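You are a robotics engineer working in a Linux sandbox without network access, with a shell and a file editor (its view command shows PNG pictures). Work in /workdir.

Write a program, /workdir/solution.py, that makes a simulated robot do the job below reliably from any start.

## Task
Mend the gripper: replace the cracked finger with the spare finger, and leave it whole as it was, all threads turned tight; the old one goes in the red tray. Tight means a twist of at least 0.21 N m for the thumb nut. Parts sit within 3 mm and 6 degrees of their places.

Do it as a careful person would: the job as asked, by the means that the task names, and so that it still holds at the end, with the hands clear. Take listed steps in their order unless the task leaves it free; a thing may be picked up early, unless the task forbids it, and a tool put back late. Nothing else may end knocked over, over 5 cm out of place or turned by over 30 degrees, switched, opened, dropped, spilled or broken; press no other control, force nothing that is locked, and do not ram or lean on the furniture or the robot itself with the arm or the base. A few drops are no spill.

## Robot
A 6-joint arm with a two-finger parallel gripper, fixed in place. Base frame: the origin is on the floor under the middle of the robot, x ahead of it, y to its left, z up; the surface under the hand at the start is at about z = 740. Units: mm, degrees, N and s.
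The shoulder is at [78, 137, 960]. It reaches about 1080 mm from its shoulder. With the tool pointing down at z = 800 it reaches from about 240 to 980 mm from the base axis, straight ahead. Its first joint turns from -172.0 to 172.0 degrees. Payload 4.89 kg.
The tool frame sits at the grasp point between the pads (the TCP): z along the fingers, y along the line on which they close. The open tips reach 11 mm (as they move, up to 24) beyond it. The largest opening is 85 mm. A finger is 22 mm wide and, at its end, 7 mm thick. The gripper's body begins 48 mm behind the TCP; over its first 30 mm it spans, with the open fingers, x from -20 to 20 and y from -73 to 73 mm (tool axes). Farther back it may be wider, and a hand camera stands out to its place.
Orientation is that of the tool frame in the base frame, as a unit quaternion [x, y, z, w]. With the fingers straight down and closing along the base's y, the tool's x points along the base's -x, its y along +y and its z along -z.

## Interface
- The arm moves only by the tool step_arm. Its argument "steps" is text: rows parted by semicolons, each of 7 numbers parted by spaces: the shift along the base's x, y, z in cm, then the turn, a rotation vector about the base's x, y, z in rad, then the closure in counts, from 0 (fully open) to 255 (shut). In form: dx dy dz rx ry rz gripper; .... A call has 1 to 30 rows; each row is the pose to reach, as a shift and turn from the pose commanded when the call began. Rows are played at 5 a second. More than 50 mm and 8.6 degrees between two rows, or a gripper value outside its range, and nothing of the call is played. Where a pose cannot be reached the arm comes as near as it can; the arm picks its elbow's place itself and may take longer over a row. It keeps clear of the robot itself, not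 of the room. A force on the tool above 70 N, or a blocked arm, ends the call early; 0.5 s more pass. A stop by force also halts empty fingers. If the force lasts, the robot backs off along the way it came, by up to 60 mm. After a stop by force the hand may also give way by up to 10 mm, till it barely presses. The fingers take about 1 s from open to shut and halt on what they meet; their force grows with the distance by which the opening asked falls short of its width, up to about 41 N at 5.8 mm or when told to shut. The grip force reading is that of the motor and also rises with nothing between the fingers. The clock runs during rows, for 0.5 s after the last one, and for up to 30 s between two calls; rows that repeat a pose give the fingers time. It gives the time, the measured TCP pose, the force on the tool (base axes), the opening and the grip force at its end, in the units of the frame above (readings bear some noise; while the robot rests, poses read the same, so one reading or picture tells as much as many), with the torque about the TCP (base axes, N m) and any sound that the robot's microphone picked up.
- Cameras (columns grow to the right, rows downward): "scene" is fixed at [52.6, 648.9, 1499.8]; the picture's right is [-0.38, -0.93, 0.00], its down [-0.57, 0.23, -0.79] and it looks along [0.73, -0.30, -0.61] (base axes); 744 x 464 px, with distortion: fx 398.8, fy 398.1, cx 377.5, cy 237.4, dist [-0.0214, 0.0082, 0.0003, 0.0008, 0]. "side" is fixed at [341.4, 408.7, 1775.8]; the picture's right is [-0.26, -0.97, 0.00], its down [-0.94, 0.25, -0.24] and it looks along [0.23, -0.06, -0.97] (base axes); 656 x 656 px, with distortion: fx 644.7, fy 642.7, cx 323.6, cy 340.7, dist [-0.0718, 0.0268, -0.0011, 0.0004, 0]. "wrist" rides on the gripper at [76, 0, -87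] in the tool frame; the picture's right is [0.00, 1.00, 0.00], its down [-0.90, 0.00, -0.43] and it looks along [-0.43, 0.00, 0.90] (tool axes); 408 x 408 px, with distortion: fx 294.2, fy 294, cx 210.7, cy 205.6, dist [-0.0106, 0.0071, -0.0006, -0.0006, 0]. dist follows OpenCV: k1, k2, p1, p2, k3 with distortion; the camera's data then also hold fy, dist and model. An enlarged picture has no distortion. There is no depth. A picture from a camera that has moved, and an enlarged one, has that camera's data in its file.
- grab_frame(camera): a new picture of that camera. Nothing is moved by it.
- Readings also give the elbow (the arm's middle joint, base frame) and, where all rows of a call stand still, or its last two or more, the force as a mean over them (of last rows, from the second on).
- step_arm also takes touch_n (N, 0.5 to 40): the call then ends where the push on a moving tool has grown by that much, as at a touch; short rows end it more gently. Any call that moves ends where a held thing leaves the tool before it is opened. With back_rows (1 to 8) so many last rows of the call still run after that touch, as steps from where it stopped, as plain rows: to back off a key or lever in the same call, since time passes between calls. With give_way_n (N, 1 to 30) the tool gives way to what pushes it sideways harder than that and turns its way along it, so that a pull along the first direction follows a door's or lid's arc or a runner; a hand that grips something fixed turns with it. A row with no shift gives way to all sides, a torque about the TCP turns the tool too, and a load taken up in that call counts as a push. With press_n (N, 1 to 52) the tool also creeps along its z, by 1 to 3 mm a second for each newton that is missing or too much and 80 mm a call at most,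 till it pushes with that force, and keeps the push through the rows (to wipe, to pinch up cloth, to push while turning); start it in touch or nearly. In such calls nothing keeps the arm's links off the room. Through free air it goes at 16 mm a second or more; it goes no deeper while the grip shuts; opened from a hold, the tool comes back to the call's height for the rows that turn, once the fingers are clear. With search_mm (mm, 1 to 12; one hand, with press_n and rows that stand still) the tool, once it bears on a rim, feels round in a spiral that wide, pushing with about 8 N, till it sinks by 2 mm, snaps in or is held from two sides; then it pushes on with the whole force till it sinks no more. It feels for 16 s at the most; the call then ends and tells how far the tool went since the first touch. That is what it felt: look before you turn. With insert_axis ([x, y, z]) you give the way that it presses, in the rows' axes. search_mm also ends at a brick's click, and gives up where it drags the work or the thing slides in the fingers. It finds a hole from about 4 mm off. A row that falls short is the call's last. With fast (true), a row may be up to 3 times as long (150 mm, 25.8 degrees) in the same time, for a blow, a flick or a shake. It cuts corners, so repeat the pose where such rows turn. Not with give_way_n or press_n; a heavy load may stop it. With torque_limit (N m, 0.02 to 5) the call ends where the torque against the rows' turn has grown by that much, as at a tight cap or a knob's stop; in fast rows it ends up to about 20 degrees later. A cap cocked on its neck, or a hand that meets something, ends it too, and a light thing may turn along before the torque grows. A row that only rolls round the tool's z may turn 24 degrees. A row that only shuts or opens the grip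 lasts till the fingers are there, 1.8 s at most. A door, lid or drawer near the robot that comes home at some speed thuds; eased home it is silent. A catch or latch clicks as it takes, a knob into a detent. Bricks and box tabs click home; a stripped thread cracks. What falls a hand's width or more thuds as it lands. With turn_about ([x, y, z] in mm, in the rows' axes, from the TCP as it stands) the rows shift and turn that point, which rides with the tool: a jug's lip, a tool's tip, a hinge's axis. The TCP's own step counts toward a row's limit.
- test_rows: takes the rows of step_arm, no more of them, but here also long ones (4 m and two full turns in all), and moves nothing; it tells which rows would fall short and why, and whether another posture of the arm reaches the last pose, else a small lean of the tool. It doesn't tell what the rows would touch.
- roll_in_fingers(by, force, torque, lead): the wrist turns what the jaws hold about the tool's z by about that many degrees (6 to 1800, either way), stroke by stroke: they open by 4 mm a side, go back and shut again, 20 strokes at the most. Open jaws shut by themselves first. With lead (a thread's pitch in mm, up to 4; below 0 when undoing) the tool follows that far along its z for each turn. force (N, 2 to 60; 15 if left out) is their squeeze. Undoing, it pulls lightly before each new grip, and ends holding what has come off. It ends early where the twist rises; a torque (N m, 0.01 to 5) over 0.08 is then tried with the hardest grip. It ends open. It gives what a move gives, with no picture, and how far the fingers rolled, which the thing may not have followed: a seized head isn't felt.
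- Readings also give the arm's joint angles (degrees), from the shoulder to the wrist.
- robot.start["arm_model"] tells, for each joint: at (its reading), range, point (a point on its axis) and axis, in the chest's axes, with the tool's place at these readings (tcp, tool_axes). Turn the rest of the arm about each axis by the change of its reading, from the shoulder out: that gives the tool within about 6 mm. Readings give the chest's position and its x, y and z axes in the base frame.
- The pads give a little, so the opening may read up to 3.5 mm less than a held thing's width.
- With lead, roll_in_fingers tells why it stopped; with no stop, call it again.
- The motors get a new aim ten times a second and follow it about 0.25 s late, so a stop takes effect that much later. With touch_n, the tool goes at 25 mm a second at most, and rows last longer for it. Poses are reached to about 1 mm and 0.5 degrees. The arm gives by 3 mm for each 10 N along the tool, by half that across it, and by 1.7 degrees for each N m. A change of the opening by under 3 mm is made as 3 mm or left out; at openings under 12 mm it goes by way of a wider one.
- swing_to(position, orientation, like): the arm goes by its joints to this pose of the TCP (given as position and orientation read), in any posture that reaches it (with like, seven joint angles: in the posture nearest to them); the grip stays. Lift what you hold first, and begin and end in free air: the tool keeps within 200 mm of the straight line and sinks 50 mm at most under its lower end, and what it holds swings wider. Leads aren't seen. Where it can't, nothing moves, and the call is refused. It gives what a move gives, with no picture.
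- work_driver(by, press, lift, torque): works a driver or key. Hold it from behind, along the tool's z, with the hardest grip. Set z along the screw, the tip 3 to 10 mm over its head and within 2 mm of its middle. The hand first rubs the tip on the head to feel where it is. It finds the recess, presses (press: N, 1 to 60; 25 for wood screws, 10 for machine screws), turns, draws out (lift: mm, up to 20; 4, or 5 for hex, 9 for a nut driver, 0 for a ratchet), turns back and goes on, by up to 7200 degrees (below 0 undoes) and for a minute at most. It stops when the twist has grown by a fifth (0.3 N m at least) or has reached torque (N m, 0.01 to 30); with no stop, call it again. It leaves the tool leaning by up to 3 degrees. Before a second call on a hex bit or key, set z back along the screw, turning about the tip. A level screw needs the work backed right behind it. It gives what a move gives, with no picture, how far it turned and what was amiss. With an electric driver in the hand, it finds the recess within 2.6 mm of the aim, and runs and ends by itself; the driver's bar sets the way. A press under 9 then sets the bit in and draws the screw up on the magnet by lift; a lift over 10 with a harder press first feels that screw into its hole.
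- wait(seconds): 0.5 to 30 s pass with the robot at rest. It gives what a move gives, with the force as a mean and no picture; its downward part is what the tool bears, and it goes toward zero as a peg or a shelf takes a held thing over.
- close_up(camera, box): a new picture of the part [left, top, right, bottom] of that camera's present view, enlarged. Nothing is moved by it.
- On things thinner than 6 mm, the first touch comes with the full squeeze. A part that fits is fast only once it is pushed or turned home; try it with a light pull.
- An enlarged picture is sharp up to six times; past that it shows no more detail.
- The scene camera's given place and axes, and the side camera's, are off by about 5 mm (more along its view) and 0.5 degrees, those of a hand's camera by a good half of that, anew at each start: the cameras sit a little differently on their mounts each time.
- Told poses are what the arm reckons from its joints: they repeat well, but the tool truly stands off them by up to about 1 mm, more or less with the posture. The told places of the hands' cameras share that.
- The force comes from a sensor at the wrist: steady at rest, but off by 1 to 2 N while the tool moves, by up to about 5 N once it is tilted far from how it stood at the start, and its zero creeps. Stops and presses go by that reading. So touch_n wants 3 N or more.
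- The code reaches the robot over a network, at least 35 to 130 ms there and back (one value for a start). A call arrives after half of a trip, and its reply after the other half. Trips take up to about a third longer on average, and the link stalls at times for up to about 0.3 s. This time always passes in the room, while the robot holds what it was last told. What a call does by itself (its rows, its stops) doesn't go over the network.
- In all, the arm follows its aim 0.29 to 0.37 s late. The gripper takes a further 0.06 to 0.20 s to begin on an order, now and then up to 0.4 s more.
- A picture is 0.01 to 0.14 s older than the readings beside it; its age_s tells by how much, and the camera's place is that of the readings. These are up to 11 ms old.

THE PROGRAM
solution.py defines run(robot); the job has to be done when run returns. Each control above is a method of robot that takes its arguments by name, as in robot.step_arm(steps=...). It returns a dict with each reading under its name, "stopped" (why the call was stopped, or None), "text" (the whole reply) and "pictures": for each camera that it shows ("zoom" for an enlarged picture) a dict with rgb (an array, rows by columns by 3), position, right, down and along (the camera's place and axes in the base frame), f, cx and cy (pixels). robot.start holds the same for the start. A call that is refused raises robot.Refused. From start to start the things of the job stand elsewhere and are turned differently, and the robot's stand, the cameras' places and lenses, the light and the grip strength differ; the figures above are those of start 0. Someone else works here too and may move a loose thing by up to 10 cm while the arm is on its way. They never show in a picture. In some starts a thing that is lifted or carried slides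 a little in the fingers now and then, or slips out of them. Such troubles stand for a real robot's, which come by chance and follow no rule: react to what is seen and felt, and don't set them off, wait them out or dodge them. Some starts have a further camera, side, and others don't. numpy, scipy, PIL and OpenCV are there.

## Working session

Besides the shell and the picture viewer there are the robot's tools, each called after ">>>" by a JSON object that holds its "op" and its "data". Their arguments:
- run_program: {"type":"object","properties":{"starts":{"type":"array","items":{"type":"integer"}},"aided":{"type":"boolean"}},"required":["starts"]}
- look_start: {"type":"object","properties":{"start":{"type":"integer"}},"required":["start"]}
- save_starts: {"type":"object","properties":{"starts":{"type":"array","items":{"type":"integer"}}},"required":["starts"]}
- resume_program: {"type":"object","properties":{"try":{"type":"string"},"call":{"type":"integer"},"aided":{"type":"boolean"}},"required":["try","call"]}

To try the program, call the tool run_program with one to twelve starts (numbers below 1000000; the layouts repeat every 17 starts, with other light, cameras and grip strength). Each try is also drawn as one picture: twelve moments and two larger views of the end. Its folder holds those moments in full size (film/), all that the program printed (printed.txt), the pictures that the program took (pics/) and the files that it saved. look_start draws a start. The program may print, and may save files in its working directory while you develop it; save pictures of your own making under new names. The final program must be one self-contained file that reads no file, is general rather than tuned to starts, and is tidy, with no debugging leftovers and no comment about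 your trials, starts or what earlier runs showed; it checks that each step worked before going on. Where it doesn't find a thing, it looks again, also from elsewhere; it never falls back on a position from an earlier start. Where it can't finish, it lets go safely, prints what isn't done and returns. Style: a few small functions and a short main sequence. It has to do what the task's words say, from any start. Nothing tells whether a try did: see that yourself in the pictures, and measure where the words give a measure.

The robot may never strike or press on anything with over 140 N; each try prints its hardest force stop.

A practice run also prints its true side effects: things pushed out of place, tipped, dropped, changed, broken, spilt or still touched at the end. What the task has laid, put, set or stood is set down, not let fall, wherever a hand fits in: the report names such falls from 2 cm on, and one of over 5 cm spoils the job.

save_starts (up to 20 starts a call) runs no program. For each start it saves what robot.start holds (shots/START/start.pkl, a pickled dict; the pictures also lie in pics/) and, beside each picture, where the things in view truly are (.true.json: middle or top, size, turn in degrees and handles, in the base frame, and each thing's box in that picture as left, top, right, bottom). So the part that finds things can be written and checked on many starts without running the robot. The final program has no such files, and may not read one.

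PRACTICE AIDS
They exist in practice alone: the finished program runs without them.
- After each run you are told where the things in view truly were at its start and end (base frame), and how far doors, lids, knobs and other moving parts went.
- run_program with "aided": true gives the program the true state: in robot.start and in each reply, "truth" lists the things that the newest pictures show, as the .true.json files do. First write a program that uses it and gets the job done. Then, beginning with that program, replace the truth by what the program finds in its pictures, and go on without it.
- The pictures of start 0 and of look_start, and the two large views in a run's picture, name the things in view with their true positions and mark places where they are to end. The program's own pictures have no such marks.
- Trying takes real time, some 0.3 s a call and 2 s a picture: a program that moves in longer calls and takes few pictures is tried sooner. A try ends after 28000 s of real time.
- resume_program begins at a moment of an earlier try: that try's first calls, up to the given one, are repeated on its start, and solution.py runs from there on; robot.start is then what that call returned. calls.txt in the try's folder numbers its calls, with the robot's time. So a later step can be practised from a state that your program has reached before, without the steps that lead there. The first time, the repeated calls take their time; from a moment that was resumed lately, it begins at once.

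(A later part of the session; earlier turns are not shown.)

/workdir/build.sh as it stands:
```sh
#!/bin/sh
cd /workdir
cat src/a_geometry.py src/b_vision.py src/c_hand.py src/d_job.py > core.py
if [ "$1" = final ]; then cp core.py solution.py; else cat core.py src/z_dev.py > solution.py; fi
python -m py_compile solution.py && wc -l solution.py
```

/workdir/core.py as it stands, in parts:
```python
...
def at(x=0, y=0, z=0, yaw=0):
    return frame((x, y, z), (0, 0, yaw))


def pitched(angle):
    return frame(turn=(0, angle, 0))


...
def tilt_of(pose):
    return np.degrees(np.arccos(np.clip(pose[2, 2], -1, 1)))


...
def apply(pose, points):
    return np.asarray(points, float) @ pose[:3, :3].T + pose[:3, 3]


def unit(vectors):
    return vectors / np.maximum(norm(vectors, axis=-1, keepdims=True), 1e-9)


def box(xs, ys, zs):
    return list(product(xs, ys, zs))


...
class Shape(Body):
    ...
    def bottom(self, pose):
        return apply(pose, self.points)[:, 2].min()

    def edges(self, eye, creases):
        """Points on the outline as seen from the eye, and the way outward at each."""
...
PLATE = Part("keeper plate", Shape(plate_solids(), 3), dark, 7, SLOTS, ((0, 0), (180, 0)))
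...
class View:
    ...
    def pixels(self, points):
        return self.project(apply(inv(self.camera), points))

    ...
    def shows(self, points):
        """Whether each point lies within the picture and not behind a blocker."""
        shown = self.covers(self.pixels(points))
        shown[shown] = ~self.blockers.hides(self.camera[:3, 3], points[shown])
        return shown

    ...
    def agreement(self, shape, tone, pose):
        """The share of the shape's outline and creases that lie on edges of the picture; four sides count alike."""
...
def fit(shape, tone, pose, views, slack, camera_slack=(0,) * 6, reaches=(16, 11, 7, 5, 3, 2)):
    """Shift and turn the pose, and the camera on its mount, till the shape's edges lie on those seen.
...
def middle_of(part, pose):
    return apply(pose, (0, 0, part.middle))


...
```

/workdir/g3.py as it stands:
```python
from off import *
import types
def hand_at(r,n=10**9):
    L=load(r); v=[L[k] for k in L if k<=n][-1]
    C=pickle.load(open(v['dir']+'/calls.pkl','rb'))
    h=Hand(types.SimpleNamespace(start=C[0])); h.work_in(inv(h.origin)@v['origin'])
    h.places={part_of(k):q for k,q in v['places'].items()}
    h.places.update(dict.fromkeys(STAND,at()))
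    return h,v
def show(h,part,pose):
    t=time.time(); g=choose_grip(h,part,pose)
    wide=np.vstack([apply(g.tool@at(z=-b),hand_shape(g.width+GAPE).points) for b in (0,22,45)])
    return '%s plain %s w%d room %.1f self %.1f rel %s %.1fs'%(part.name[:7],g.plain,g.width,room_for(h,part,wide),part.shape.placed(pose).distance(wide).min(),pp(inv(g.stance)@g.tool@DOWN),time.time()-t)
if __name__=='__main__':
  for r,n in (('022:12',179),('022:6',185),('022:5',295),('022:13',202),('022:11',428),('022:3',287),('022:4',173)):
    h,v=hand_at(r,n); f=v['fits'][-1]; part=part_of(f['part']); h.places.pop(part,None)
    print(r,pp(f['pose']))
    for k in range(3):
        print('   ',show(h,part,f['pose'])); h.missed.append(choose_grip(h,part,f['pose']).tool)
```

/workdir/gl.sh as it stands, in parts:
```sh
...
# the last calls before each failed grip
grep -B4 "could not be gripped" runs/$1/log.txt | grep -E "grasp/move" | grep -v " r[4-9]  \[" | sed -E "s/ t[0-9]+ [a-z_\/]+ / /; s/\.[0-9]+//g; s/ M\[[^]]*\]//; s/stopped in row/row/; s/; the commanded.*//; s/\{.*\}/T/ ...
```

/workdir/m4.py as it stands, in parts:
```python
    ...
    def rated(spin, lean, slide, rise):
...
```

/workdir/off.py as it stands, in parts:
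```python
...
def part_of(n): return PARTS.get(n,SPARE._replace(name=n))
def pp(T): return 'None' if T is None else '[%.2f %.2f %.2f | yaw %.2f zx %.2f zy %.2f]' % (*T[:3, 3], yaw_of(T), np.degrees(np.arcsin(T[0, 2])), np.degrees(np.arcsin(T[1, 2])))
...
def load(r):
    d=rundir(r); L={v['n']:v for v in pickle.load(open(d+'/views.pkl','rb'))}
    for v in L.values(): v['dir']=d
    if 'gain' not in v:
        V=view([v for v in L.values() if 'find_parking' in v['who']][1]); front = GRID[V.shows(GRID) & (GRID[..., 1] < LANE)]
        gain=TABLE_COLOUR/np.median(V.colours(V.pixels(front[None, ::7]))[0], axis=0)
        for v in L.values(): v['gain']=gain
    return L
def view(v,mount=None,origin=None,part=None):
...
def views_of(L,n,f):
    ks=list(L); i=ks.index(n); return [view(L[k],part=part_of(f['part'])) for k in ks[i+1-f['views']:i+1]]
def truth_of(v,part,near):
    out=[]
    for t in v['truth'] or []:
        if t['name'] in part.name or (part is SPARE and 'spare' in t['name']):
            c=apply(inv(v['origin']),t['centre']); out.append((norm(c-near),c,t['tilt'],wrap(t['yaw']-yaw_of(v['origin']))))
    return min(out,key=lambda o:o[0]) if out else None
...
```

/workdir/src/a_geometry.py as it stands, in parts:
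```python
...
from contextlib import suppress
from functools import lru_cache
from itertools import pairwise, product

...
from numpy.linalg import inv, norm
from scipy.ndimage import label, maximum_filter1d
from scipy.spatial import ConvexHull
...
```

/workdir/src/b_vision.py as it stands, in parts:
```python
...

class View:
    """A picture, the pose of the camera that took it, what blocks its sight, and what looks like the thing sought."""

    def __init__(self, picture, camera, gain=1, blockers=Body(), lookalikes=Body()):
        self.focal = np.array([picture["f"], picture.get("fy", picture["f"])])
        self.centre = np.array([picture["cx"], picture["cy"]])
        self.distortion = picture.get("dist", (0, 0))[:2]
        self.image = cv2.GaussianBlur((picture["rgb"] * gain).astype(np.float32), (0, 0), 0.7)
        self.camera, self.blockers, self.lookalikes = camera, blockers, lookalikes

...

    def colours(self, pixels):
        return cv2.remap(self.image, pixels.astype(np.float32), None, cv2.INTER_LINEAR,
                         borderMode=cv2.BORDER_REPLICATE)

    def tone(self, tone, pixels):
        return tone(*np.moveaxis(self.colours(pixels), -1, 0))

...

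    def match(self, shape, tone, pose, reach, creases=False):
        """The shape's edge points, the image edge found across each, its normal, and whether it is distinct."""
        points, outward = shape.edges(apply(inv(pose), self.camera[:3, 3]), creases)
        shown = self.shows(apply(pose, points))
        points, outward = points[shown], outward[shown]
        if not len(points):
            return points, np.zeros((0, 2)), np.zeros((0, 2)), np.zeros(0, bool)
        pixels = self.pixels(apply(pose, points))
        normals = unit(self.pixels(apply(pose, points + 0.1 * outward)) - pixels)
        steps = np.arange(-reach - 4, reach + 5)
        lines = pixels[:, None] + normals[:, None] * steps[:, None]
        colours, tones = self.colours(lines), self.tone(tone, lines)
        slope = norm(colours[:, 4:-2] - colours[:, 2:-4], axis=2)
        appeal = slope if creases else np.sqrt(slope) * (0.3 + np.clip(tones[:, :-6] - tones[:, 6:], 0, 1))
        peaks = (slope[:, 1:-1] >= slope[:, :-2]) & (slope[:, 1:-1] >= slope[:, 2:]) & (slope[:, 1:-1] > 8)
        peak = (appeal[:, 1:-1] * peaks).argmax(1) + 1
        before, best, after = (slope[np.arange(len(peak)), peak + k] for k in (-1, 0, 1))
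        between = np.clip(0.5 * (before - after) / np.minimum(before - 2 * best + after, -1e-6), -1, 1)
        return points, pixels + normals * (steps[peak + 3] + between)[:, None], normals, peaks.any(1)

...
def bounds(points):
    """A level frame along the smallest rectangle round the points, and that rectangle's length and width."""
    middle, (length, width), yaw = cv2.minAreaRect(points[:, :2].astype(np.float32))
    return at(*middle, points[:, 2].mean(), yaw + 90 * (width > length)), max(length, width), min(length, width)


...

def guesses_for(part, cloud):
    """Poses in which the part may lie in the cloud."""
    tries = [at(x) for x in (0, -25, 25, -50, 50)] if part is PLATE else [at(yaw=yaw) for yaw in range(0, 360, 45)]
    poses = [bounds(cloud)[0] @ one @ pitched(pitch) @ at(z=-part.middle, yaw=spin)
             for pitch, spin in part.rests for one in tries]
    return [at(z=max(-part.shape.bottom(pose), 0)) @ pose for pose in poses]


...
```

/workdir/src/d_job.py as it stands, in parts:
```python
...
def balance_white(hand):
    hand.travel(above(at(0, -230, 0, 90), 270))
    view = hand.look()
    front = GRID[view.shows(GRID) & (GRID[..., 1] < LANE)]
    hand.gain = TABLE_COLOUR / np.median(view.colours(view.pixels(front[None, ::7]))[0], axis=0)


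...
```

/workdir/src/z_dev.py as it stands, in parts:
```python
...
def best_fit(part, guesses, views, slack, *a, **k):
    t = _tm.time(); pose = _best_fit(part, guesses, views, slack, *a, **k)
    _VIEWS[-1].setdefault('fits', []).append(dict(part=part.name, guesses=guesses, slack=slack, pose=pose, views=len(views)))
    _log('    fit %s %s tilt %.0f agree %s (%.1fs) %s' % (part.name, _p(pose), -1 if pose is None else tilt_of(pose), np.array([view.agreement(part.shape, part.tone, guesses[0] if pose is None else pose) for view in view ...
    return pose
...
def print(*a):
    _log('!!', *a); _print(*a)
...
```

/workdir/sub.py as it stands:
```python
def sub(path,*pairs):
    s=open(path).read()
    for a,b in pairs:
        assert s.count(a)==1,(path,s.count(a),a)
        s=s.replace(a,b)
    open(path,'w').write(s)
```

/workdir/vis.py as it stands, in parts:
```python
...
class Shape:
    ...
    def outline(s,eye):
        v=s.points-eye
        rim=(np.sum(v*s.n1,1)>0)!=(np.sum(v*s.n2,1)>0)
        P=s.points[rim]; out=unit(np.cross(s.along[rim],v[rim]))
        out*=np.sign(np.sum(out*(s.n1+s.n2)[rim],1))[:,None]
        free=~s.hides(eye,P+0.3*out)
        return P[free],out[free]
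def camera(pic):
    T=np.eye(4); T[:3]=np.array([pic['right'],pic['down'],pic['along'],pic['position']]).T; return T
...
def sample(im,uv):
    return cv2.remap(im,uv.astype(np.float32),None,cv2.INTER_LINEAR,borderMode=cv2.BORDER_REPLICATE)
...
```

```bash
cd /workdir && cat > e21.py <<'E'
from off import *
C=[]
for d in sorted(glob.glob('runs/02[0-8]_start*')):
    r='%d:%s'%(int(d[5:8]),d.split('start')[1])
    try: L=load(r)
    except Exception as e: continue
    for n,v in L.items():
        for f in v.get('fits',[]):
            if len(f['guesses'])>5 and f['views']==3:
                part=part_of(f['part']); m=middle_of(part,f['guesses'][0]); t=truth_of(v,part,m)
                C.append(dict(r=r,n=n,part=f['part'],pos=bool(t and t[0]<(90 if part is PLATE else 35)),truth=t,pose=f['pose']))
pickle.dump(C,open('corpus.pkl','wb'))
import collections
print(collections.Counter((c['part'].split()[-2],c['pos'],c['pose'] is not None) for c in C))
for c in C:
    if c['pos']!=(c['pose'] is not None): print(c['r'],c['n'],c['part'],c['pos'],c['truth'] and c['truth'][1:],pp(c['pose']))
E
python e21.py | cut -c1-170
```

```text
Counter({('thumb', True, True): 120, ('cracked', False, False): 103, ('spare', True, True): 77, ('keeper', True, True): 49, ('cracked', True, True): 45, ('cracked', True,
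22:12 102 left thumb nut True (array([-369.01, -115.03,    9.  ]), 0, np.float64(-120.98364304863838)) None
22:4 43 spare finger True (array([277.98, 110.15,  32.  ]), 0, np.float64(-32.99916111154175)) None
22:5 362 cracked finger True (array([ -45.  , -194.27,  141.  ]), 97, np.float64(-179.97924145057902)) None
22:5 369 cracked finger True (array([-205.95, -318.33,  141.  ]), 97, np.float64(-179.97924145057902)) None
22:5 384 cracked finger True (array([   7.02, -235.25,  141.  ]), 96, np.float64(-179.97924145057902)) None
22:5 391 cracked finger True (array([-163.94, -348.32,  140.  ]), 96, np.float64(-179.97924145057902)) None
22:5 398 cracked finger True (array([ 168.06, -348.2 ,  140.  ]), 95, np.float64(-179.97924145057902)) None
22:5 420 cracked finger True (array([ -0.07,   7.74, 139.  ]), 93, np.float64(-179.97924145057902)) None
22:5 435 cracked finger True (array([-271.98, -235.36,  139.  ]), 93, np.float64(-179.97924145057902)) None
22:5 442 cracked finger True (array([-429.94, -347.41,  138.  ]), 92, np.float64(-179.97924145057902)) None
22:5 470 cracked finger True (array([ 133.05, -337.21,  138.  ]), 90, np.float64(-178.97924145057902)) None
22:5 477 cracked finger True (array([ 269.02, -235.16,  138.  ]), 89, np.float64(-178.97924145057902)) None
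22:5 484 cracked finger True (array([ 438.06, -347.1 ,  138.  ]), 89, np.float64(-179.97924145057902)) None
22:5 513 cracked finger True (array([268.94, -17.16, 137.  ]), 87, np.float64(-179.97924145057902)) None
24:10 150 left thumb nut False None [-0.07 -150.95 18.03 | yaw -119.77 zx -0.04 zy 0.03]
24:10 177 left thumb nut False None [-0.63 -150.17 18.42 | yaw -138.76 zx -0.12 zy 0.04]
24:10 396 left thumb nut False None [0.97 -142.22 17.80 | yaw -94.19 zx -0.06 zy 0.05]
24:10 450 left thumb nut False None [-0.61 -141.81 18.03 | yaw -87.32 zx 0.04 zy 0.15]
24:11 185 right thumb nut False None [-0.14 -150.28 19.03 | yaw -87.43 zx 0.17 zy -0.00]
24:11 212 right thumb nut False None [0.62 -150.11 18.54 | yaw -80.97 zx 0.28 zy 0.09]
24:11 239 right thumb nut False None [0.42 -151.21 18.49 | yaw -88.98 zx 0.16 zy 0.13]
24:11 293 right thumb nut False None [0.26 -150.18 18.68 | yaw -83.01 zx 0.26 zy 0.04]
24:11 431 right thumb nut False None [75.80 -149.86 18.85 | yaw -178.95 zx 0.07 zy 0.10]
24:11 515 right thumb nut False None [-2.08 -149.86 18.93 | yaw -177.73 zx 0.13 zy 0.05]
24:11 569 right thumb nut False None [-1.54 -150.27 18.57 | yaw -88.12 zx 0.20 zy 0.18]
24:11 596 right thumb nut False None [-3.17 -150.35 18.73 | yaw -88.41 zx 0.06 zy 0.29]
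24:13 110 left thumb nut True (array([-160.07,  -10.05,   18.  ]), 90, np.float64(74.00420548096622)) None
24:6 149 left thumb nut False None [-0.40 -150.85 17.99 | yaw -177.34 zx 0.15 zy -0.05]
24:6 176 left thumb nut False None [0.79 -150.24 18.21 | yaw -78.12 zx 0.54 zy -0.09]
24:6 233 left thumb nut False None [-0.17 -162.42 18.10 | yaw -79.43 zx 0.25 zy -0.21]
25:12 58 finger at 130 False None [130.10 2.79 56.07 | yaw -0.06 zx -0.02 zy -20.78]
25:12 85 finger at 130 False None [0.40 -149.59 0.24 | yaw 90.35 zx 0.03 zy 0.04]
26:11 285 cracked finger True (array([ 77.7 , -31.27,  36.  ]), 0, np.float64(-2.986118208281198)) None
26:11 307 cracked finger True (array([ 77.7 , -31.27,  36.  ]), 0, np.float64(-2.986118208281198)) None
26:11 329 cracked finger True (array([ 77.7 , -31.27,  36.  ]), 0, np.float64(-2.986118208281198)) None
26:13 368 keeper plate False None [0.99 -260.26 13.48 | yaw -0.11 zx 0.08 zy -1.24]
28:11 280 cracked finger True (array([ 88.8, -83.2,  31. ]), 12, np.float64(-40.93357219184537)) None
28:11 323 cracked finger True (array([ 88.8, -83.2,  31. ]), 12, np.float64(-40.93357219184537)) None
28:11 366 cracked finger True (array([ 88.8, -83.2,  31. ]), 12, np.float64(-40.93357219184537)) None
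28:11 388 cracked finger True (array([ 88.8, -83.2,  31. ]), 12, np.float64(-40.93357219184537)) None
28:13 436 cracked finger True (array([ 69.93, -55.  ,  36.  ]), 0, np.float64(-38.00384846552049)) None
28:5 356 cracked finger True (array([158.04, -35.2 ,  19.  ]), 96, np.float64(-147.94871876468517)) None
28:5 420 cracked finger True (array([158.04, -35.2 ,  19.  ]), 96, np.float64(-147.94871876468517)) None
28:5 456 cracked finger True (array([158.04, -35.2 ,  19.  ]), 96, np.float64(-147.94871876468517)) None
28:5 492 cracked finger True (array([158.04, -35.2 ,  19.  ]), 96, np.float64(-147.94871876468517)) None
28:5 528 cracked finger True (array([158.04, -35.2 ,  19.  ]), 96, np.float64(-147.94871876468517)) None
28:8 263 cracked finger True (array([ 76.18, -33.73,  36.  ]), 0, np.float64(-25.940978882143042)) None
28:8 313 cracked finger True (array([ 76.18, -33.73,  36.  ]), 0, np.float64(-25.940978882143042)) None
28:8 356 cracked finger True (array([ 76.18, -33.73,  36.  ]), 0, np.float64(-25.940978882143042)) None
28:8 378 cracked finger True (array([ 76.18, -33.73,  36.  ]), 0, np.float64(-25.940978882143042)) None
```

```bash
cd /workdir && cat > e22.py <<'E'
from off import *
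from scipy.ndimage import gaussian_filter
SIG=float(sys.argv[2]); K=float(sys.argv[3]); STEP=int(sys.argv[4])
def grain(self):
    if not hasattr(self,'_g'):
        dy,dx=np.gradient(np.log(self.image+10),axis=(0,1)); t=((dx+1j*dy)**2).sum(2)
        t=gaussian_filter(t/(abs(t)+K**2),SIG); self._g=np.dstack([t.real,t.imag]).astype(np.float32)
    return self._g
def support(self,shape,pose,shifts):
    points,outward=shape.edges(apply(inv(pose),self.camera[:3,3]),True)
    shown=self.shows(apply(pose,points)); points,outward=points[shown][::2],outward[shown][::2]
    if not len(points): return np.zeros(len(shifts))
    normals=unit(self.pixels(apply(pose,points+0.1*outward))-self.pixels(apply(pose,points)))@(1,1j)
    g=cv2.remap(grain(self),self.pixels(apply(pose,points)+shifts[:,None]).astype(np.float32),None,cv2.INTER_LINEAR)@(1,-1j)
    return (g*normals**2).real.sum(1)/np.sqrt(len(points))
def new_guesses(part,middle,views):
    shifts=np.array(box(range(-14,15,2),range(-14,15,2),(0,8)),float); rated=[]
    for (pitch,spin),yaw in product(part.rests,range(0,360,STEP)):
        pose=at(*middle[:2],0,yaw)@pitched(pitch)@at(z=-part.middle,yaw=spin)
        pose=at(z=-part.shape.bottom(pose))@pose
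        if middle[2]>50: pose=at(z=middle[2]-middle_of(part,pose)[2])@pose
        s=sum(support(V,part.shape,pose,shifts) for V in views); rated.append((s.max(),at(*shifts[s.argmax()])@pose))
    rated.sort(key=lambda r:-r[0]); return rated
C=pickle.load(open('corpus.pkl','rb'))
sel=[c for c in C if c['part']=='cracked finger' and c['pos'] and c['truth'][1][2]<100]
if sys.argv[1]=='fail': sel=[c for c in sel if c['pose'] is None]
if sys.argv[1]=='ok': sel=[c for c in sel if c['pose'] is not None]
if sys.argv[1]=='neg': sel=[c for c in C if c['part']=='cracked finger' and not c['pos']][::2]
for c in sel:
    L=load(c['r']); f=L[c['n']]['fits'][0]; Vs=views_of(L,c['n'],f); part=part_of(c['part']); t=time.time()
    R=new_guesses(part,middle_of(part,f['guesses'][0]),Vs); t1=time.time()-t; res=[]
    for k,(s,g) in enumerate(R[:8]):
        for reaches in ((4,3,2),(11,7,5,3,2)):
            pose,_=fit(part.shape,part.tone,g,Vs,f['slack'],reaches=reaches)
            res.append((np.mean([V.agreement(part.shape,part.tone,pose) for V in Vs]),k,reaches[0],pose))
    a,k,re,pose=max(res,key=lambda r:r[0]); first=min(r[1] for r in res if r[0]>a-0.03)
    print(c['r'],c['n'],'agree %.2f rank %d reach %d sup %.1f'%(a,first,re,R[0][0]),'err',c['truth'] and round(norm(apply(pose,(0,0,28))[:2]-c['truth'][1][:2]),1),'tilt %.0f'%tilt_of(pose),c['truth'] and c['truth'][2],'%.1fs'%t1)
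E
python e22.py fail 4 0.02 12
```

```text
26:11 285 agree 0.85 rank 0 reach 11 sup 7.6 err 0.9 tilt 0 0 4.3s
26:11 307 agree 0.87 rank 0 reach 11 sup 9.5 err 0.7 tilt 0 0 2.9s
26:11 329 agree 0.85 rank 0 reach 11 sup 6.4 err 0.6 tilt 0 0 3.7s
28:11 280 agree 0.24 rank 0 reach 4 sup 3.9 err 19.5 tilt 1 12 3.1s
28:11 323 agree 0.24 rank 4 reach 4 sup 4.5 err 42.1 tilt 95 12 3.2s
28:11 366 agree 0.51 rank 0 reach 11 sup 5.9 err 3.2 tilt 7 12 3.1s
28:11 388 agree 0.42 rank 2 reach 11 sup 5.6 err 3.1 tilt 6 12 3.0s
28:13 436 agree 0.72 rank 0 reach 4 sup 10.4 err 0.3 tilt 0 0 2.6s
28:5 356 agree 0.50 rank 0 reach 11 sup 9.1 err 0.3 tilt 95 96 2.8s
28:5 420 agree 0.58 rank 0 reach 11 sup 8.8 err 0.4 tilt 95 96 2.9s
28:5 456 agree 0.55 rank 0 reach 11 sup 8.5 err 0.2 tilt 95 96 2.8s
28:5 492 agree 0.56 rank 0 reach 4 sup 9.3 err 0.6 tilt 95 96 2.8s
28:5 528 agree 0.57 rank 0 reach 11 sup 8.5 err 0.3 tilt 95 96 2.6s
28:8 263 agree 0.83 rank 0 reach 11 sup 10.5 err 0.9 tilt 0 0 2.8s
28:8 313 agree 0.84 rank 0 reach 11 sup 9.8 err 0.6 tilt 0 0 2.6s
28:8 356 agree 0.86 rank 0 reach 4 sup 10.4 err 0.7 tilt 0 0 2.8s
28:8 378 agree 0.84 rank 0 reach 11 sup 9.8 err 0.8 tilt 0 0 2.7s
```

```bash
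cd /workdir && (python e22.py ok 4 0.02 12 > /tmp/ok.txt &  python e22.py neg 4 0.02 12 > /tmp/neg.txt; wait); awk '{print $4}' /tmp/ok.txt | sort -n | tr '\n' ' '; echo; awk '$6>0 || $12>1.6 || $4<0.6' /tmp/ok.txt; awk '{print $10}' /tmp/ok.txt | sort -n | tr '\n' ' '; echo; echo neg; awk '{print $4}' /tmp/neg.txt | sort -n | tail -12| tr '\n' ' '; echo; awk '{print $10}' /tmp/neg.txt | sort -n | tail -12 | tr '\n' ' '
```

```text
0.40 0.56 0.57 0.58 0.59 0.61 0.62 0.62 0.62 0.63 0.64 0.64 0.64 0.64 0.65 0.65 0.66 0.66 0.68 0.69 0.69 0.69 0.70 0.71 0.72 0.73 0.73 0.74 0.75 0.76 0.79 0.80 0.81 0.81 0.82 0.84 0.84 0.85 0.85 0.86 0.87 0.88 0.89 0.90 0.90 
28:0 414 agree 0.57 rank 0 reach 11 sup 13.4 err 0.8 tilt 98 98 2.9s
28:11 417 agree 0.40 rank 0 reach 11 sup 6.2 err 3.3 tilt 6 12 2.8s
28:13 271 agree 0.58 rank 0 reach 11 sup 9.3 err 0.2 tilt 95 96 3.0s
28:5 261 agree 0.59 rank 0 reach 11 sup 10.0 err 0.3 tilt 95 96 2.9s
28:5 327 agree 0.56 rank 0 reach 11 sup 8.1 err 0.5 tilt 95 96 2.6s
28:6 213 agree 0.62 rank 1 reach 11 sup 12.9 err 0.7 tilt 98 98 3.2s
6.2 7.7 8.1 8.3 8.6 9.1 9.2 9.2 9.2 9.2 9.3 9.3 9.3 9.4 9.4 9.4 9.5 9.5 9.5 9.5 9.7 9.9 9.9 10.0 10.0 10.0 10.3 10.6 10.8 10.9 11.1 11.2 11.6 11.7 11.9 12.0 12.0 12.1 12.7 12.9 13.0 13.3 13.3 13.4 13.4 
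neg
0.26 0.26 0.26 0.26 0.26 0.27 0.27 0.28 0.28 0.32 0.33 0.37 
5.7 5.7 5.8 5.8 5.9 6.2 6.3 6.3 6.6 7.0 7.1 7.2 
```

```bash
cd /workdir && mkdir -p old/v28 && cp src/*.py old/v28/ && cat sub.py && cat > ed7.py <<'E'
from sub import sub
sub('src/a_geometry.py',
 ("from functools import lru_cache\n", "from functools import cached_property, lru_cache\n"),
 ("from scipy.ndimage import label, maximum_filter1d", "from scipy.ndimage import gaussian_filter, label, maximum_filter1d"))
sub('src/b_vision.py',
 ('''    def match(self, shape, tone, pose, reach, creases=False):
        """The shape's edge points, the image edge found across each, its normal, and whether it is distinct."""
        points, outward = shape.edges(apply(inv(pose), self.camera[:3, 3]), creases)
        shown = self.shows(apply(pose, points))
        points, outward = points[shown], outward[shown]
        if not len(points):
            return points, np.zeros((0, 2)), np.zeros((0, 2)), np.zeros(0, bool)
        pixels = self.pixels(apply(pose, points))
        normals = unit(self.pixels(apply(pose, points + 0.1 * outward)) - pixels)
''', '''    def outline(self, shape, pose, creases):
        """The points on the shape's edges that show, their pixels, and the edge's normal at each."""
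        points, outward = shape.edges(apply(inv(pose), self.camera[:3, 3]), creases)
        shown = self.shows(apply(pose, points))
        pixels = self.pixels(apply(pose, points[shown]))
        return points[shown], pixels, unit(self.pixels(apply(pose, (points + 0.1 * outward)[shown])) - pixels)

    @cached_property
    def grain(self):
        """The direction of the edges round each pixel, as a vector at twice their angle."""
        down, right = np.gradient(np.log(self.image + 10), axis=(0, 1))
        doubled = ((right + 1j * down) ** 2).sum(2)
        doubled = gaussian_filter(doubled / (abs(doubled) + 4e-4), 4)
        return np.dstack([doubled.real, doubled.imag])

    def support(self, shape, pose, shifts):
        """For each shift of the pose, how well the shape's edges run with the grain."""
        points, _, normals = (values[::2] for values in self.outline(shape, pose, True))
        if not len(points):
            return np.zeros(len(shifts))
        grain = sample(self.grain, self.pixels(apply(pose, points) + shifts[:, None])) @ (1, -1j)
        return (grain @ (normals @ (1, 1j)) ** 2).real / np.sqrt(len(points))

    def match(self, shape, tone, pose, reach, creases=False):
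        """The shape's edge points, the image edge found across each, its normal, and whether it is distinct."""
        points, pixels, normals = self.outline(shape, pose, creases)
        if not len(points):
            return points, pixels, normals, np.zeros(0, bool)
'''),
 ('''    def colours(self, pixels):
        return cv2.remap(self.image, pixels.astype(np.float32), None, cv2.INTER_LINEAR,
                         borderMode=cv2.BORDER_REPLICATE)

''', ''),
 ('np.moveaxis(self.colours(pixels), -1, 0)', 'np.moveaxis(sample(self.image, pixels), -1, 0)'),
 ('colours, tones = self.colours(lines), self.tone', 'colours, tones = sample(self.image, lines), self.tone'),
 ('''class View:
''', '''def sample(image, pixels):
    return cv2.remap(image, pixels.astype(np.float32), None, cv2.INTER_LINEAR, borderMode=cv2.BORDER_REPLICATE)


class View:
'''),
 ('''def guesses_for(part, cloud):
    """Poses in which the part may lie in the cloud."""
    tries = [at(x) for x in (0, -25, 25, -50, 50)] if part is PLATE else [at(yaw=yaw) for yaw in range(0, 360, 45)]
    poses = [bounds(cloud)[0] @ one @ pitched(pitch) @ at(z=-part.middle, yaw=spin)
             for pitch, spin in part.rests for one in tries]
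    return [at(z=max(-part.shape.bottom(pose), 0)) @ pose for pose in poses]
''', '''def guesses_for(part, middle, views):
    """The poses in which the part, lying near that middle, best explains the edges in the views."""
    tries = [at(x) for x in (0, -25, 25, -50, 50)] if part is PLATE else [at(yaw=yaw) for yaw in range(0, 360, 12)]
    shifts, rated = np.array(box(range(-14, 15, 2), range(-14, 15, 2), (-6, 0, 6))), []
    for (pitch, spin), one in product(part.rests, tries):
        pose = middle @ one @ pitched(pitch) @ at(z=-part.middle, yaw=spin)
        pose = at(z=max(-part.shape.bottom(pose), 0)) @ pose
        support = sum(view.support(part.shape, pose, shifts) for view in views)
        rated.append((support.max(), at(*shifts[support.argmax()]) @ pose))
    return [pose for _, pose in sorted(rated, key=lambda entry: -entry[0])[:8]]
'''))
sub('src/d_job.py', ('np.median(view.colours(view.pixels(front[None, ::7]))[0], axis=0)', 'np.median(sample(view.image, view.pixels(front[None, ::7]))[0], axis=0)'))
E
python ed7.py && ./build.sh && cat > e23.py <<'E'
from off import *
C=pickle.load(open('corpus.pkl','rb'))
sel=[c for c in C if any(w in c['part'] for w in sys.argv[1].split(',')) and (c['pos'] or c['pose'] is not None) and not (c['pos'] and c['truth'][1][2]>100)][int(sys.argv[2])::int(sys.argv[3])]
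for c in sel:
    L=load(c['r']); f=L[c['n']]['fits'][0]; Vs=views_of(L,c['n'],f); part=part_of(c['part']); t=time.time()
    G=guesses_for(part,f['guesses'][0]@at(z=part.middle),Vs)+[f['guesses'][-1]]; t1=time.time()-t; res=[]
    for k,g in enumerate(G):
        for reaches in ((4,3,2),(24,16,11,7,5,3,2)):
            pose,_=fit(part.shape,part.tone,g,Vs,(8,8,8,8,8,10),reaches=reaches)
            res.append((np.mean([V.agreement(part.shape,part.tone,pose) for V in Vs]),k,reaches[0],pose))
    a,k,re,pose=max(res,key=lambda r:r[0]); first=min(r[1] for r in res if r[0]>a-0.03)
    old=c['pose']; ao=-1 if old is None else np.mean([V.agreement(part.shape,part.tone,old) for V in Vs])
    print(c['r'],c['n'],part.name.split()[-2],'agree %.2f old %.2f rank %d'%(a,ao,first),'d %.1f'%(-1 if old is None else norm(middle_of(part,old)-middle_of(part,pose))),'tilt %.0f old %.0f'%(tilt_of(pose),-1 if old is None else tilt_of(old)),c['truth'] and c['truth'][2],'%.1fs'%t1,flush=True)
E
(python e23.py cracked,keeper 0 1 > /tmp/a.txt & python e23.py thumb,spare 0 2 > /tmp/b.txt; wait); cat /tmp/a.txt /tmp/b.txt | awk '$5<$7-0.04 || $9>2 || $11>1.5 || $5<0.55'; wc -l /tmp/a.txt /tmp/b.txt
```

```text
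def sub(path,*pairs):
    s=open(path).read()
    for a,b in pairs:
        assert s.count(a)==1,(path,s.count(a),a)
        s=s.replace(a,b)
    open(path,'w').write(s)
1243 solution.py
Still running in the background as job /tmp/bash_jobs.1000/5c9471c837bc (pid 8501).
```

```bash
cat /tmp/bash_jobs.1000/5c9471c837bc/stdout | tail -n +8; cat /tmp/bash_jobs.1000/5c9471c837bc/stderr; awk '{print $NF}' /tmp/a.txt /tmp/b.txt | sort -n | tail -3
```

```text
20:15 23 keeper agree 0.75 old 0.74 rank 5 d 0.1 tilt 167 old 168 167 2.2s
21:15 23 keeper agree 0.77 old 0.76 rank 5 d 0.1 tilt 167 old 169 167 1.9s
22:13 202 keeper agree 0.76 old 0.76 rank 5 d 0.1 tilt 167 old 168 167 2.2s
22:13 231 keeper agree 0.75 old 0.75 rank 5 d 0.1 tilt 167 old 168 167 1.9s
22:13 260 keeper agree 0.76 old 0.74 rank 5 d 0.2 tilt 167 old 170 167 2.3s
22:13 289 keeper agree 0.73 old 0.73 rank 5 d 0.1 tilt 167 old 168 167 2.2s
22:13 318 keeper agree 0.75 old 0.74 rank 5 d 0.1 tilt 168 old 169 167 2.6s
22:5 200 keeper agree 0.82 old 0.82 rank 5 d 0.0 tilt 172 old 172 171 2.3s
26:13 332 keeper agree 0.81 old 0.81 rank 5 d 0.0 tilt 178 old 178 178 1.9s
26:13 368 keeper agree 0.81 old 0.81 rank 5 d 0.0 tilt 179 old 179 None 1.8s
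26:13 410 keeper agree 0.80 old 0.81 rank 4 d 0.4 tilt 179 old 179 180 1.8s
26:13 446 keeper agree 0.80 old 0.80 rank 5 d 0.0 tilt 179 old 179 180 1.8s
26:13 488 keeper agree 0.80 old 0.80 rank 4 d 0.0 tilt 179 old 179 180 2.4s
26:2 309 keeper agree 0.84 old 0.83 rank 5 d 0.1 tilt 178 old 179 180 2.1s
26:2 605 keeper agree 0.79 old 0.80 rank 5 d 0.0 tilt 155 old 155 156 2.8s
28:11 280 cracked agree 0.36 old -1.00 rank 2 d -1.0 tilt 8 old -1 12 8.7s
28:11 323 cracked agree 0.26 old -1.00 rank 3 d -1.0 tilt 6 old -1 12 7.2s
28:5 356 cracked agree 0.50 old -1.00 rank 0 d -1.0 tilt 95 old -1 96 8.3s
28:5 456 cracked agree 0.54 old -1.00 rank 0 d -1.0 tilt 95 old -1 96 4.8s
22:11 95 thumb agree 0.35 old 0.96 rank 0 d 2.9 tilt 45 old 90 90 7.4s
22:12 208 thumb agree 0.29 old 0.79 rank 0 d 5.6 tilt 165 old 91 90 5.8s
22:12 266 thumb agree 0.32 old 0.87 rank 1 d 4.3 tilt 160 old 90 90 7.2s
22:3 148 thumb agree 0.36 old 0.93 rank 5 d 1.1 tilt 14 old 90 90 6.7s
24:13 110 thumb agree 0.18 old -1.00 rank 0 d -1.0 tilt 83 old -1 90 3.9s
24:9 157 thumb agree 0.88 old 0.87 rank 3 d 0.0 tilt 90 old 90 90 6.8s
26:0 190 thumb agree 0.32 old 0.86 rank 5 d 1.7 tilt 13 old 90 90 7.0s
26:13 148 thumb agree 0.31 old 0.96 rank 0 d 0.8 tilt 152 old 90 90 6.2s
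  112 /tmp/a.txt
  108 /tmp/b.txt
  220 total
8.9s
9.0s
9.1s
```

```bash
cd /workdir && cat > ed8.py <<'E'
from sub import sub
sub('src/b_vision.py',
 ('''    """The poses in which the part, lying near that middle, best explains the edges in the views."""
    tries = [at(x) for x in (0, -25, 25, -50, 50)] if part is PLATE else [at(yaw=yaw) for yaw in range(0, 360, 12)]
    shifts, rated = np.array(box(range(-14, 15, 2), range(-14, 15, 2), (-6, 0, 6))), []
    for (pitch, spin), one in product(part.rests, tries):
        pose = middle @ one @ pitched(pitch) @ at(z=-part.middle, yaw=spin)
        pose = at(z=max(-part.shape.bottom(pose), 0)) @ pose
        support = sum(view.support(part.shape, pose, shifts) for view in views)
        rated.append((support.max(), at(*shifts[support.argmax()]) @ pose))
    return [pose for _, pose in sorted(rated, key=lambda entry: -entry[0])[:8]]
''','''    """For each way in which the part can lie near that middle, the poses that best explain the edges in the views."""
    tries = [at(x) for x in range(-50, 51, 25)] if part is PLATE else [at(yaw=yaw) for yaw in range(0, 360, 12)]
    shifts = np.array(box(range(-14, 15, 2), range(-14, 15, 2), (-6, 0, 6)))
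    for pitch, spin in part.rests:
        poses = [middle @ one @ pitched(pitch) @ at(z=-part.middle, yaw=spin) for one in tries]
        poses = [at(z=max(-part.shape.bottom(pose), 0)) @ pose for pose in poses]
        support = np.array([sum(view.support(part.shape, pose, shifts) for view in views) for pose in poses])
        for best in np.argsort(-support.max(1))[:4]:
            yield at(*shifts[support[best].argmax()]) @ poses[best]
'''))
sub('e23.py',("G=guesses_for(part,f['guesses'][0]@at(z=part.middle),Vs)+","G=list(guesses_for(part,f['guesses'][0]@at(z=part.middle),Vs))+"))
E
python ed8.py && ./build.sh && (python e23.py thumb 0 2 > /tmp/a.txt & python e23.py thumb 1 2 > /tmp/b.txt; wait); cat /tmp/a.txt /tmp/b.txt | awk '$5<$7-0.04 || $11>1.5 || $5<0.55'; wc -l /tmp/a.txt /tmp/b.txt
```

```text
1243 solution.py
Still running in the background as job /tmp/bash_jobs.1000/d758ae6f95b4 (pid 8685).
```

```bash
cat /tmp/bash_jobs.1000/d758ae6f95b4/stdout /tmp/bash_jobs.1000/d758ae6f95b4/stderr; cd /workdir;  awk '{print $5}' /tmp/a.txt /tmp/b.txt | sort -n | head -12 | tr '\n' ' '
cat > e24.py <<'E'
from off import *
# the best agreement among the fits that were refused or taken, other than searches
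for d in sorted(glob.glob('runs/02[3-8]_start*')):
    r='%d:%s'%(int(d[5:8]),d.split('start')[1])
    try: L=load(r)
    except Exception as e: continue
    for n,v in L.items():
        for f in v.get('fits',[]):
            if len(f['guesses'])<=5 and f['pose'] is None:
                part=part_of(f['part']); Vs=views_of(L,n,f); res=[]
                for g,reaches in product(f['guesses'],((4,3,2),(24,16,11,7,5,3,2))):
                    pose,_=fit(part.shape,part.tone,g,Vs,f['slack'],reaches=reaches); res.append((np.mean([V.agreement(part.shape,part.tone,pose) for V in Vs]),pose))
                a,pose=max(res,key=lambda r:r[0]); t=truth_of(v,part,middle_of(part,pose))
                if a>0.3: print(r,n,v['who'].split('/')[0],f['part'],'%.2f'%a,pp(pose),t and (t[1],t[2]))
E
python e24.py | cut -c1-160
```

```text
1243 solution.py
24:13 110 thumb agree 0.18 old -1.00 rank 8 d -1.0 tilt 83 old -1 90 4.6s
  69 /tmp/a.txt
  68 /tmp/b.txt
 137 total
0.18 0.70 0.75 0.76 0.77 0.77 0.77 0.77 0.78 0.78 0.79 0.79 24:12 511 allow_for_slide keeper plate 0.53 [2.61 -0.17 118.72 | yaw 179.46 zx 0.02 zy 0.01] (array([  0.87,  -0.03, 133.  ]), 8)
24:12 563 allow_for_slide keeper plate 0.43 [0.88 0.02 120.92 | yaw 180.00 zx 0.16 zy -0.49] (array([ -0.13,  -0.04, 134.  ]), 7)
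24:12 568 allow_for_slide keeper plate 0.43 [-0.96 -0.64 122.87 | yaw -179.90 zx 0.13 zy -0.15] (array([ -1.13,  -0.04, 134.  ]), 8)
24:12 600 allow_for_slide keeper plate 0.42 [1.12 -0.33 119.53 | yaw 179.63 zx -0.05 zy -0.00] (array([ -0.13,  -0.04, 129.  ]), 8)
24:12 605 allow_for_slide keeper plate 0.50 [-1.38 -0.44 122.53 | yaw -179.85 zx 0.06 zy 0.33] (array([ -1.13,  -0.04, 129.  ]), 8)
24:12 615 allow_for_slide keeper plate 0.52 [-0.46 -0.10 119.39 | yaw -179.98 zx 0.14 zy 0.22] (array([ -1.13,  -0.04, 134.  ]), 8)
24:9 304 locate cracked finger 0.35 [-260.65 -148.63 0.05 | yaw 178.19 zx 0.00 zy 0.00] (array([-283.57, -147.67,   28.  ]), 0)
26:2 418 locate spare finger 0.32 [250.99 -105.20 4.32 | yaw 164.27 zx 0.09 zy 0.19] (array([ 269.19, -109.84,   32.  ]), 0)
```

```bash
cd /workdir && for s in 0 6 13; do grep -B3 "could not be gripped" runs/028_start$s/log.txt | grep grasp/move | sed -E "s/ t[0-9]+ [a-z_\/]+ / /; s/ M\[[^]]*\]//; s/stopped in row/row/; s/: the force.*//" | cut -c1-170; echo; done; grep -B14 -A3 "does not go into" runs/028_start0/log.txt | sed -E "s/ t[0-9]+ [a-z_\/]+ / /; s/ M\[[^]]*\]//; s/stopped in row/row/; s/: the force.*//" | cut -c1-170 | head -24; cat g7.py
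```

```text
349 r19 {'touch_n': 8} [66.18 -63.36 39.80 | yaw -95.39 zx -0.10 zy 0.35] F[0.3, 0.5, -0.1] w54.8 g0  
350 r2  [66.98 -63.96 39.80 | yaw -95.39 zx -0.10 zy 0.35] F[0.0, 0.3, -0.1] w31.7 g0  
351 r6  [66.88 -63.66 85.00 | yaw -95.39 zx -0.10 zy 0.35] F[0.2, 0.4, 0.0] w54.8 g0  

161 r20 {'touch_n': 8} [76.04 -104.75 34.50 | yaw 178.48 zx 0.24 zy 0.08] F[-0.3, 1.1, -0.4] w70.8 g0  
162 r2  [76.04 -104.25 36.20 | yaw 178.48 zx 0.16 zy 0.16] F[0.1, 0.4, 4.4] w45.3 g4  
163 r6  [76.24 -104.55 79.30 | yaw 178.48 zx 0.33 zy 0.16] F[-0.6, 1.4, -0.8] w70.8 g0  

233 r1  [144.13 -67.21 150.70 | yaw -179.78 zx 0.11 zy 0.34] F[0.1, 0.4, -0.5] w26.9 g0  
235 r5  [180.93 -85.81 190.90 | yaw 154.44 zx 22.18 zy -10.48] F[-2.1, -1.1, -1.0] w26.9 g0  
275 r5  [162.13 -76.21 151.00 | yaw 20.59 zx 21.35 zy 7.68] F[-0.8, 0.1, -0.8] w26.5 g0  ["out of reach, approached as far as the arm can: row 3 (row 3: the arm would mee

503 r12 {'touch_n': 9} [65.58 -0.16 102.20 | yaw 179.67 zx -0.00 zy -0.32] F[0.3, 1.3, -0.9] w13.9 g40 STOP row 7
<< lower 12.20000000000016
504 r2  [65.98 -0.06 111.40 | yaw -179.84 zx -0.16 zy 0.16] F[0.1, 0.2, -0.6] w13.9 g41  
>> lower ['[65.00 -1.00 52.00 | yaw 180.00 zx 0.00 zy 0.00]', ''] real 1367
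505 r2  [64.48 -0.66 111.20 | yaw -179.84 zx -0.16 zy 0.16] F[0.3, 0.4, -0.7] w13.9 g40  
506 r2  [65.68 -0.86 111.40 | yaw 179.67 zx 0.32 zy -0.00] F[0.5, 0.9, -0.9] w13.9 g41  
507 r12 {'touch_n': 9} [65.38 -0.46 96.00 | yaw 179.67 zx 0.32 zy -0.00] F[0.5, 0.3, 0.9] w13.9 g40 STOP row 10
<< lower 6.000000000000114
508 r2  [65.48 -0.46 110.90 | yaw -179.68 zx -0.24 zy 0.08] F[0.3, 0.4, -0.9] w13.9 g41  
>> lower ['[65.00 1.00 52.00 | yaw 180.00 zx 0.00 zy 0.00]', ''] real 1375
509 r2  [64.68 0.94 110.70 | yaw 179.67 zx 0.24 zy -0.08] F[0.3, 0.5, -0.6] w13.9 g41  
510 r2  [64.68 0.84 111.70 | yaw -179.84 zx -0.08 zy 0.08] F[0.3, 0.4, -0.9] w13.9 g40  
511 r12 {'touch_n': 9} [64.48 0.84 103.30 | yaw -179.84 zx -0.08 zy 0.08] F[0.2, 0.7, -0.3] w13.9 g40 STOP row 7
<< lower 13.300000000000068
!! Setback: the spare finger does not go into its place.
512 r17  [0.17 -150.06 65.80 | yaw -179.84 zx -0.16 zy 0.16] F[0.2, 0.9, -0.6] w13.9 g40  
>> lower ['[0.00 -150.00 0.00 | yaw 180.00 zx 0.00 zy 0.00]', ''] real 1392
513 r2  [0.37 -150.26 65.50 | yaw 179.84 zx 0.24 zy -0.41] F[0.3, 0.4, -0.5] w13.9 g40  
--
545 r12 {'touch_n': 9} [65.88 -0.16 95.70 | yaw -179.60 zx 0.40 zy 0.08] F[0.2, 0.4, -0.2] w13.9 g35 STOP row 10
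<< lower 5.700000000000159
546 r2  [65.78 -0.56 110.80 | yaw 179.84 zx -0.57 zy -0.08] F[0.3, 0.5, -0.9] w13.9 g35  
>> lower ['[65.00 -1.00 52.00 | yaw 180.00 zx 0.00 zy 0.00]', ''] real 1456
547 r2  [65.08 0.04 111.90 | yaw 179.84 zx 0.08 zy 0.24] F[0.3, 0.5, -1.0] w13.9 g35  
from g3 import *
def case(r,n,part,pose):
    h,v=hand_at(r,n); h.places.pop(part,None); print(r,pp(pose))
    for k in range(3):
        print('   ',show(h,part,pose)); h.missed.append(choose_grip(h,part,pose).tool)
case('26:6',385,CRACKED,at(65,-41,10,178)); case('26:10',279,CRACKED,at(65,-45,10,184)); case('26:11',278,CRACKED,at(78,-32,10,177))
L=load('26:0'); n=[n for n,v in L.items() for f in v.get('fits',[]) if f['part']=='spare finger' and f['pose'] is not None and tilt_of(f['pose'])>60][0]
case('26:0',n,SPARE,L[n]['fits'][-1]['pose'])
for r,n in (('022:5',295),('022:4',173)):
    v=load(r)[n]; case(r,n,part_of(v['fits'][-1]['part']),v['fits'][-1]['pose'])
```

```bash
cd /workdir && n=$(grep -n "put_on \['spare" runs/028_start0/log.txt | head -1 | cut -d: -f1); sed -n "$n,\$p" runs/028_start0/log.txt | grep -E "touch_n|fit|!!|>> (grasp|put_on)|<< grasp|grasp/move r2 " | sed -E "s/ t[0-9]+ [a-z_\/]+ / /; s/stopped in row/row/; s/: the force.*//; s/\{'touch_n': ([0-9]+)\}/T\1/" | cut -c1-190 | head -34
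```

```text
>> put_on ['spare finger'] real 1300
    fit spare finger [307.28 -50.73 4.44 | yaw 144.70 zx -0.14 zy -0.25] tilt 0 agree [0.93] (0.1s) truth centre [307.88 -50.17  32.  ] yaw -35 tilt 0 z [ 4. 60.]
>> grasp ['spare finger', '[307.28 -50.73 4.44 | yaw 144.70 zx -0.14 zy -0.25]', '[307.19 -50.90 42.44 | yaw -35.30 zx 0.14 zy 0.25]', ''] real 1311
490 r19 T8 [307.28 -51.27 42.10 | yaw 144.51 zx -0.56 zy -0.42] F[-0.1, 0.6, -0.2] M[-0.09, -0.01, 0.02] w26.4 g0  
491 r2  [307.28 -51.27 42.10 | yaw 145.02 zx -0.56 zy -0.42] F[-0.1, 0.4, 0.4] M[-0.08, 0.0, 0.0] w13.9 g40  
<< grasp [0.00 -0.00 38.00 | yaw -0.00 zx 0.00 zy 0.00]
495 r12 T9 [64.88 0.14 95.90 | yaw 179.67 zx -0.00 zy -0.16] F[0.5, 0.6, 0.5] M[-0.09, 0.11, 0.02] w13.9 g41 STOP row 10
499 r12 T9 [64.48 -0.46 96.20 | yaw 179.67 zx -0.49 zy 0.00] F[0.6, 0.0, 0.4] M[-0.15, 0.05, 0.01] w13.9 g41 STOP row 8
503 r12 T9 [65.58 -0.16 102.20 | yaw 179.67 zx -0.00 zy -0.32] F[0.3, 1.3, -0.9] M[-0.06, 0.02, 0.03] w13.9 g40 STOP row 7
507 r12 T9 [65.38 -0.46 96.00 | yaw 179.67 zx 0.32 zy -0.00] F[0.5, 0.3, 0.9] M[-0.1, 0.01, 0.03] w13.9 g40 STOP row 10
511 r12 T9 [64.48 0.84 103.30 | yaw -179.84 zx -0.08 zy 0.08] F[0.2, 0.7, -0.3] M[-0.1, 0.06, 0.02] w13.9 g40 STOP row 7
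!! Setback: the spare finger does not go into its place.
515 r15 T5 [-0.23 -149.86 44.30 | yaw 179.84 zx -0.08 zy 0.24] F[0.3, 0.3, 0.2] M[-0.04, 0.03, 0.02] w13.9 g40 STOP row 12
>> put_on ['spare finger'] real 1414
    fit spare finger [-0.23 -149.75 0.07 | yaw 179.61 zx 0.00 zy 0.00] tilt 0 agree [0.94] (0.3s) truth centre [  -1.13 -149.16   28.  ] yaw -0 tilt 0 z [ 0. 56.]
>> grasp ['spare finger', '[-0.23 -149.75 0.07 | yaw 179.61 zx 0.00 zy 0.00]', '[-0.23 -149.75 38.07 | yaw -0.39 zx 0.00 zy 0.00]', ''] real 1418
532 r20 T8 [-0.03 -150.46 38.00 | yaw 179.84 zx 0.24 zy -0.41] F[0.0, 0.6, -0.3] M[-0.08, 0.01, 0.03] w27.1 g0  
533 r2  [-0.03 -150.46 38.10 | yaw 179.84 zx 0.24 zy -0.41] F[-0.1, 0.5, -0.2] M[-0.08, 0.01, 0.03] w13.9 g35  
<< grasp [-0.00 0.00 38.00 | yaw -0.00 zx -0.00 zy -0.00]
537 r12 T9 [64.98 -0.26 96.00 | yaw 179.84 zx 0.08 zy 0.24] F[0.1, 0.6, 0.2] M[-0.11, 0.0, 0.05] w13.9 g35 STOP row 8
541 r12 T9 [64.58 -0.06 96.00 | yaw 179.92 zx -0.08 zy 0.40] F[-0.6, -2.1, 0.7] M[-0.14, -0.03, 0.05] w13.9 g35 STOP row 9
545 r12 T9 [65.88 -0.16 95.70 | yaw -179.60 zx 0.40 zy 0.08] F[0.2, 0.4, -0.2] M[0.03, -0.03, 0.01] w13.9 g35 STOP row 10
549 r12 T9 [64.88 -0.86 96.00 | yaw -179.84 zx 0.41 zy -0.24] F[0.4, 0.3, 0.1] M[-0.03, -0.01, 0.0] w13.9 g35 STOP row 10
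553 r12 T9 [64.88 0.44 96.00 | yaw 179.84 zx 0.16 zy -0.00] F[-0.7, 0.6, 0.2] M[-0.04, 0.03, 0.03] w13.9 g35 STOP row 10
!! Setback: the spare finger does not go into its place.
557 r15 T5 [85.97 -113.67 44.10 | yaw 179.84 zx 0.16 zy -0.00] F[0.1, 0.5, -0.3] M[-0.08, 0.0, 0.03] w13.9 g35 STOP row 12
>> put_on ['spare finger'] real 1492
    fit spare finger [85.40 -113.45 -0.05 | yaw 179.48 zx 0.00 zy 0.00] tilt 0 agree [0.9] (0.1s) truth centre [  84.87 -113.17   28.  ] yaw -0 tilt 0 z [ 0. 56.]
>> grasp ['spare finger', '[85.40 -113.45 -0.05 | yaw 179.48 zx 0.00 zy 0.00]', '[85.40 -113.45 37.95 | yaw -0.52 zx 0.00 zy 0.00]', ''] real 1495
574 r20 T8 [85.67 -112.77 38.10 | yaw 179.35 zx 0.00 zy 0.32] F[0.0, 0.5, -0.4] M[-0.09, 0.01, 0.02] w26.4 g0  
575 r2  [85.67 -112.67 38.20 | yaw 179.84 zx 0.00 zy 0.32] F[0.3, 0.7, -0.2] M[-0.1, 0.05, 0.03] w13.9 g33  
<< grasp [0.00 0.00 38.00 | yaw 0.00 zx -0.00 zy 0.00]
579 r12 T9 [65.48 0.04 90.30 | yaw 179.92 zx 0.57 zy 0.08] F[0.8, 0.5, 0.9] M[-0.04, 0.08, 0.02] w13.9 g33 STOP row 12
    fit spare finger [65.43 -0.11 51.99 | yaw 179.98 zx -0.05 zy 0.14] tilt 0 agree [0.91 0.85 0.87] (0.3s) truth centre [64.88  0.84 80.  ] yaw -0 tilt 0 z [ 52. 108.]
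```

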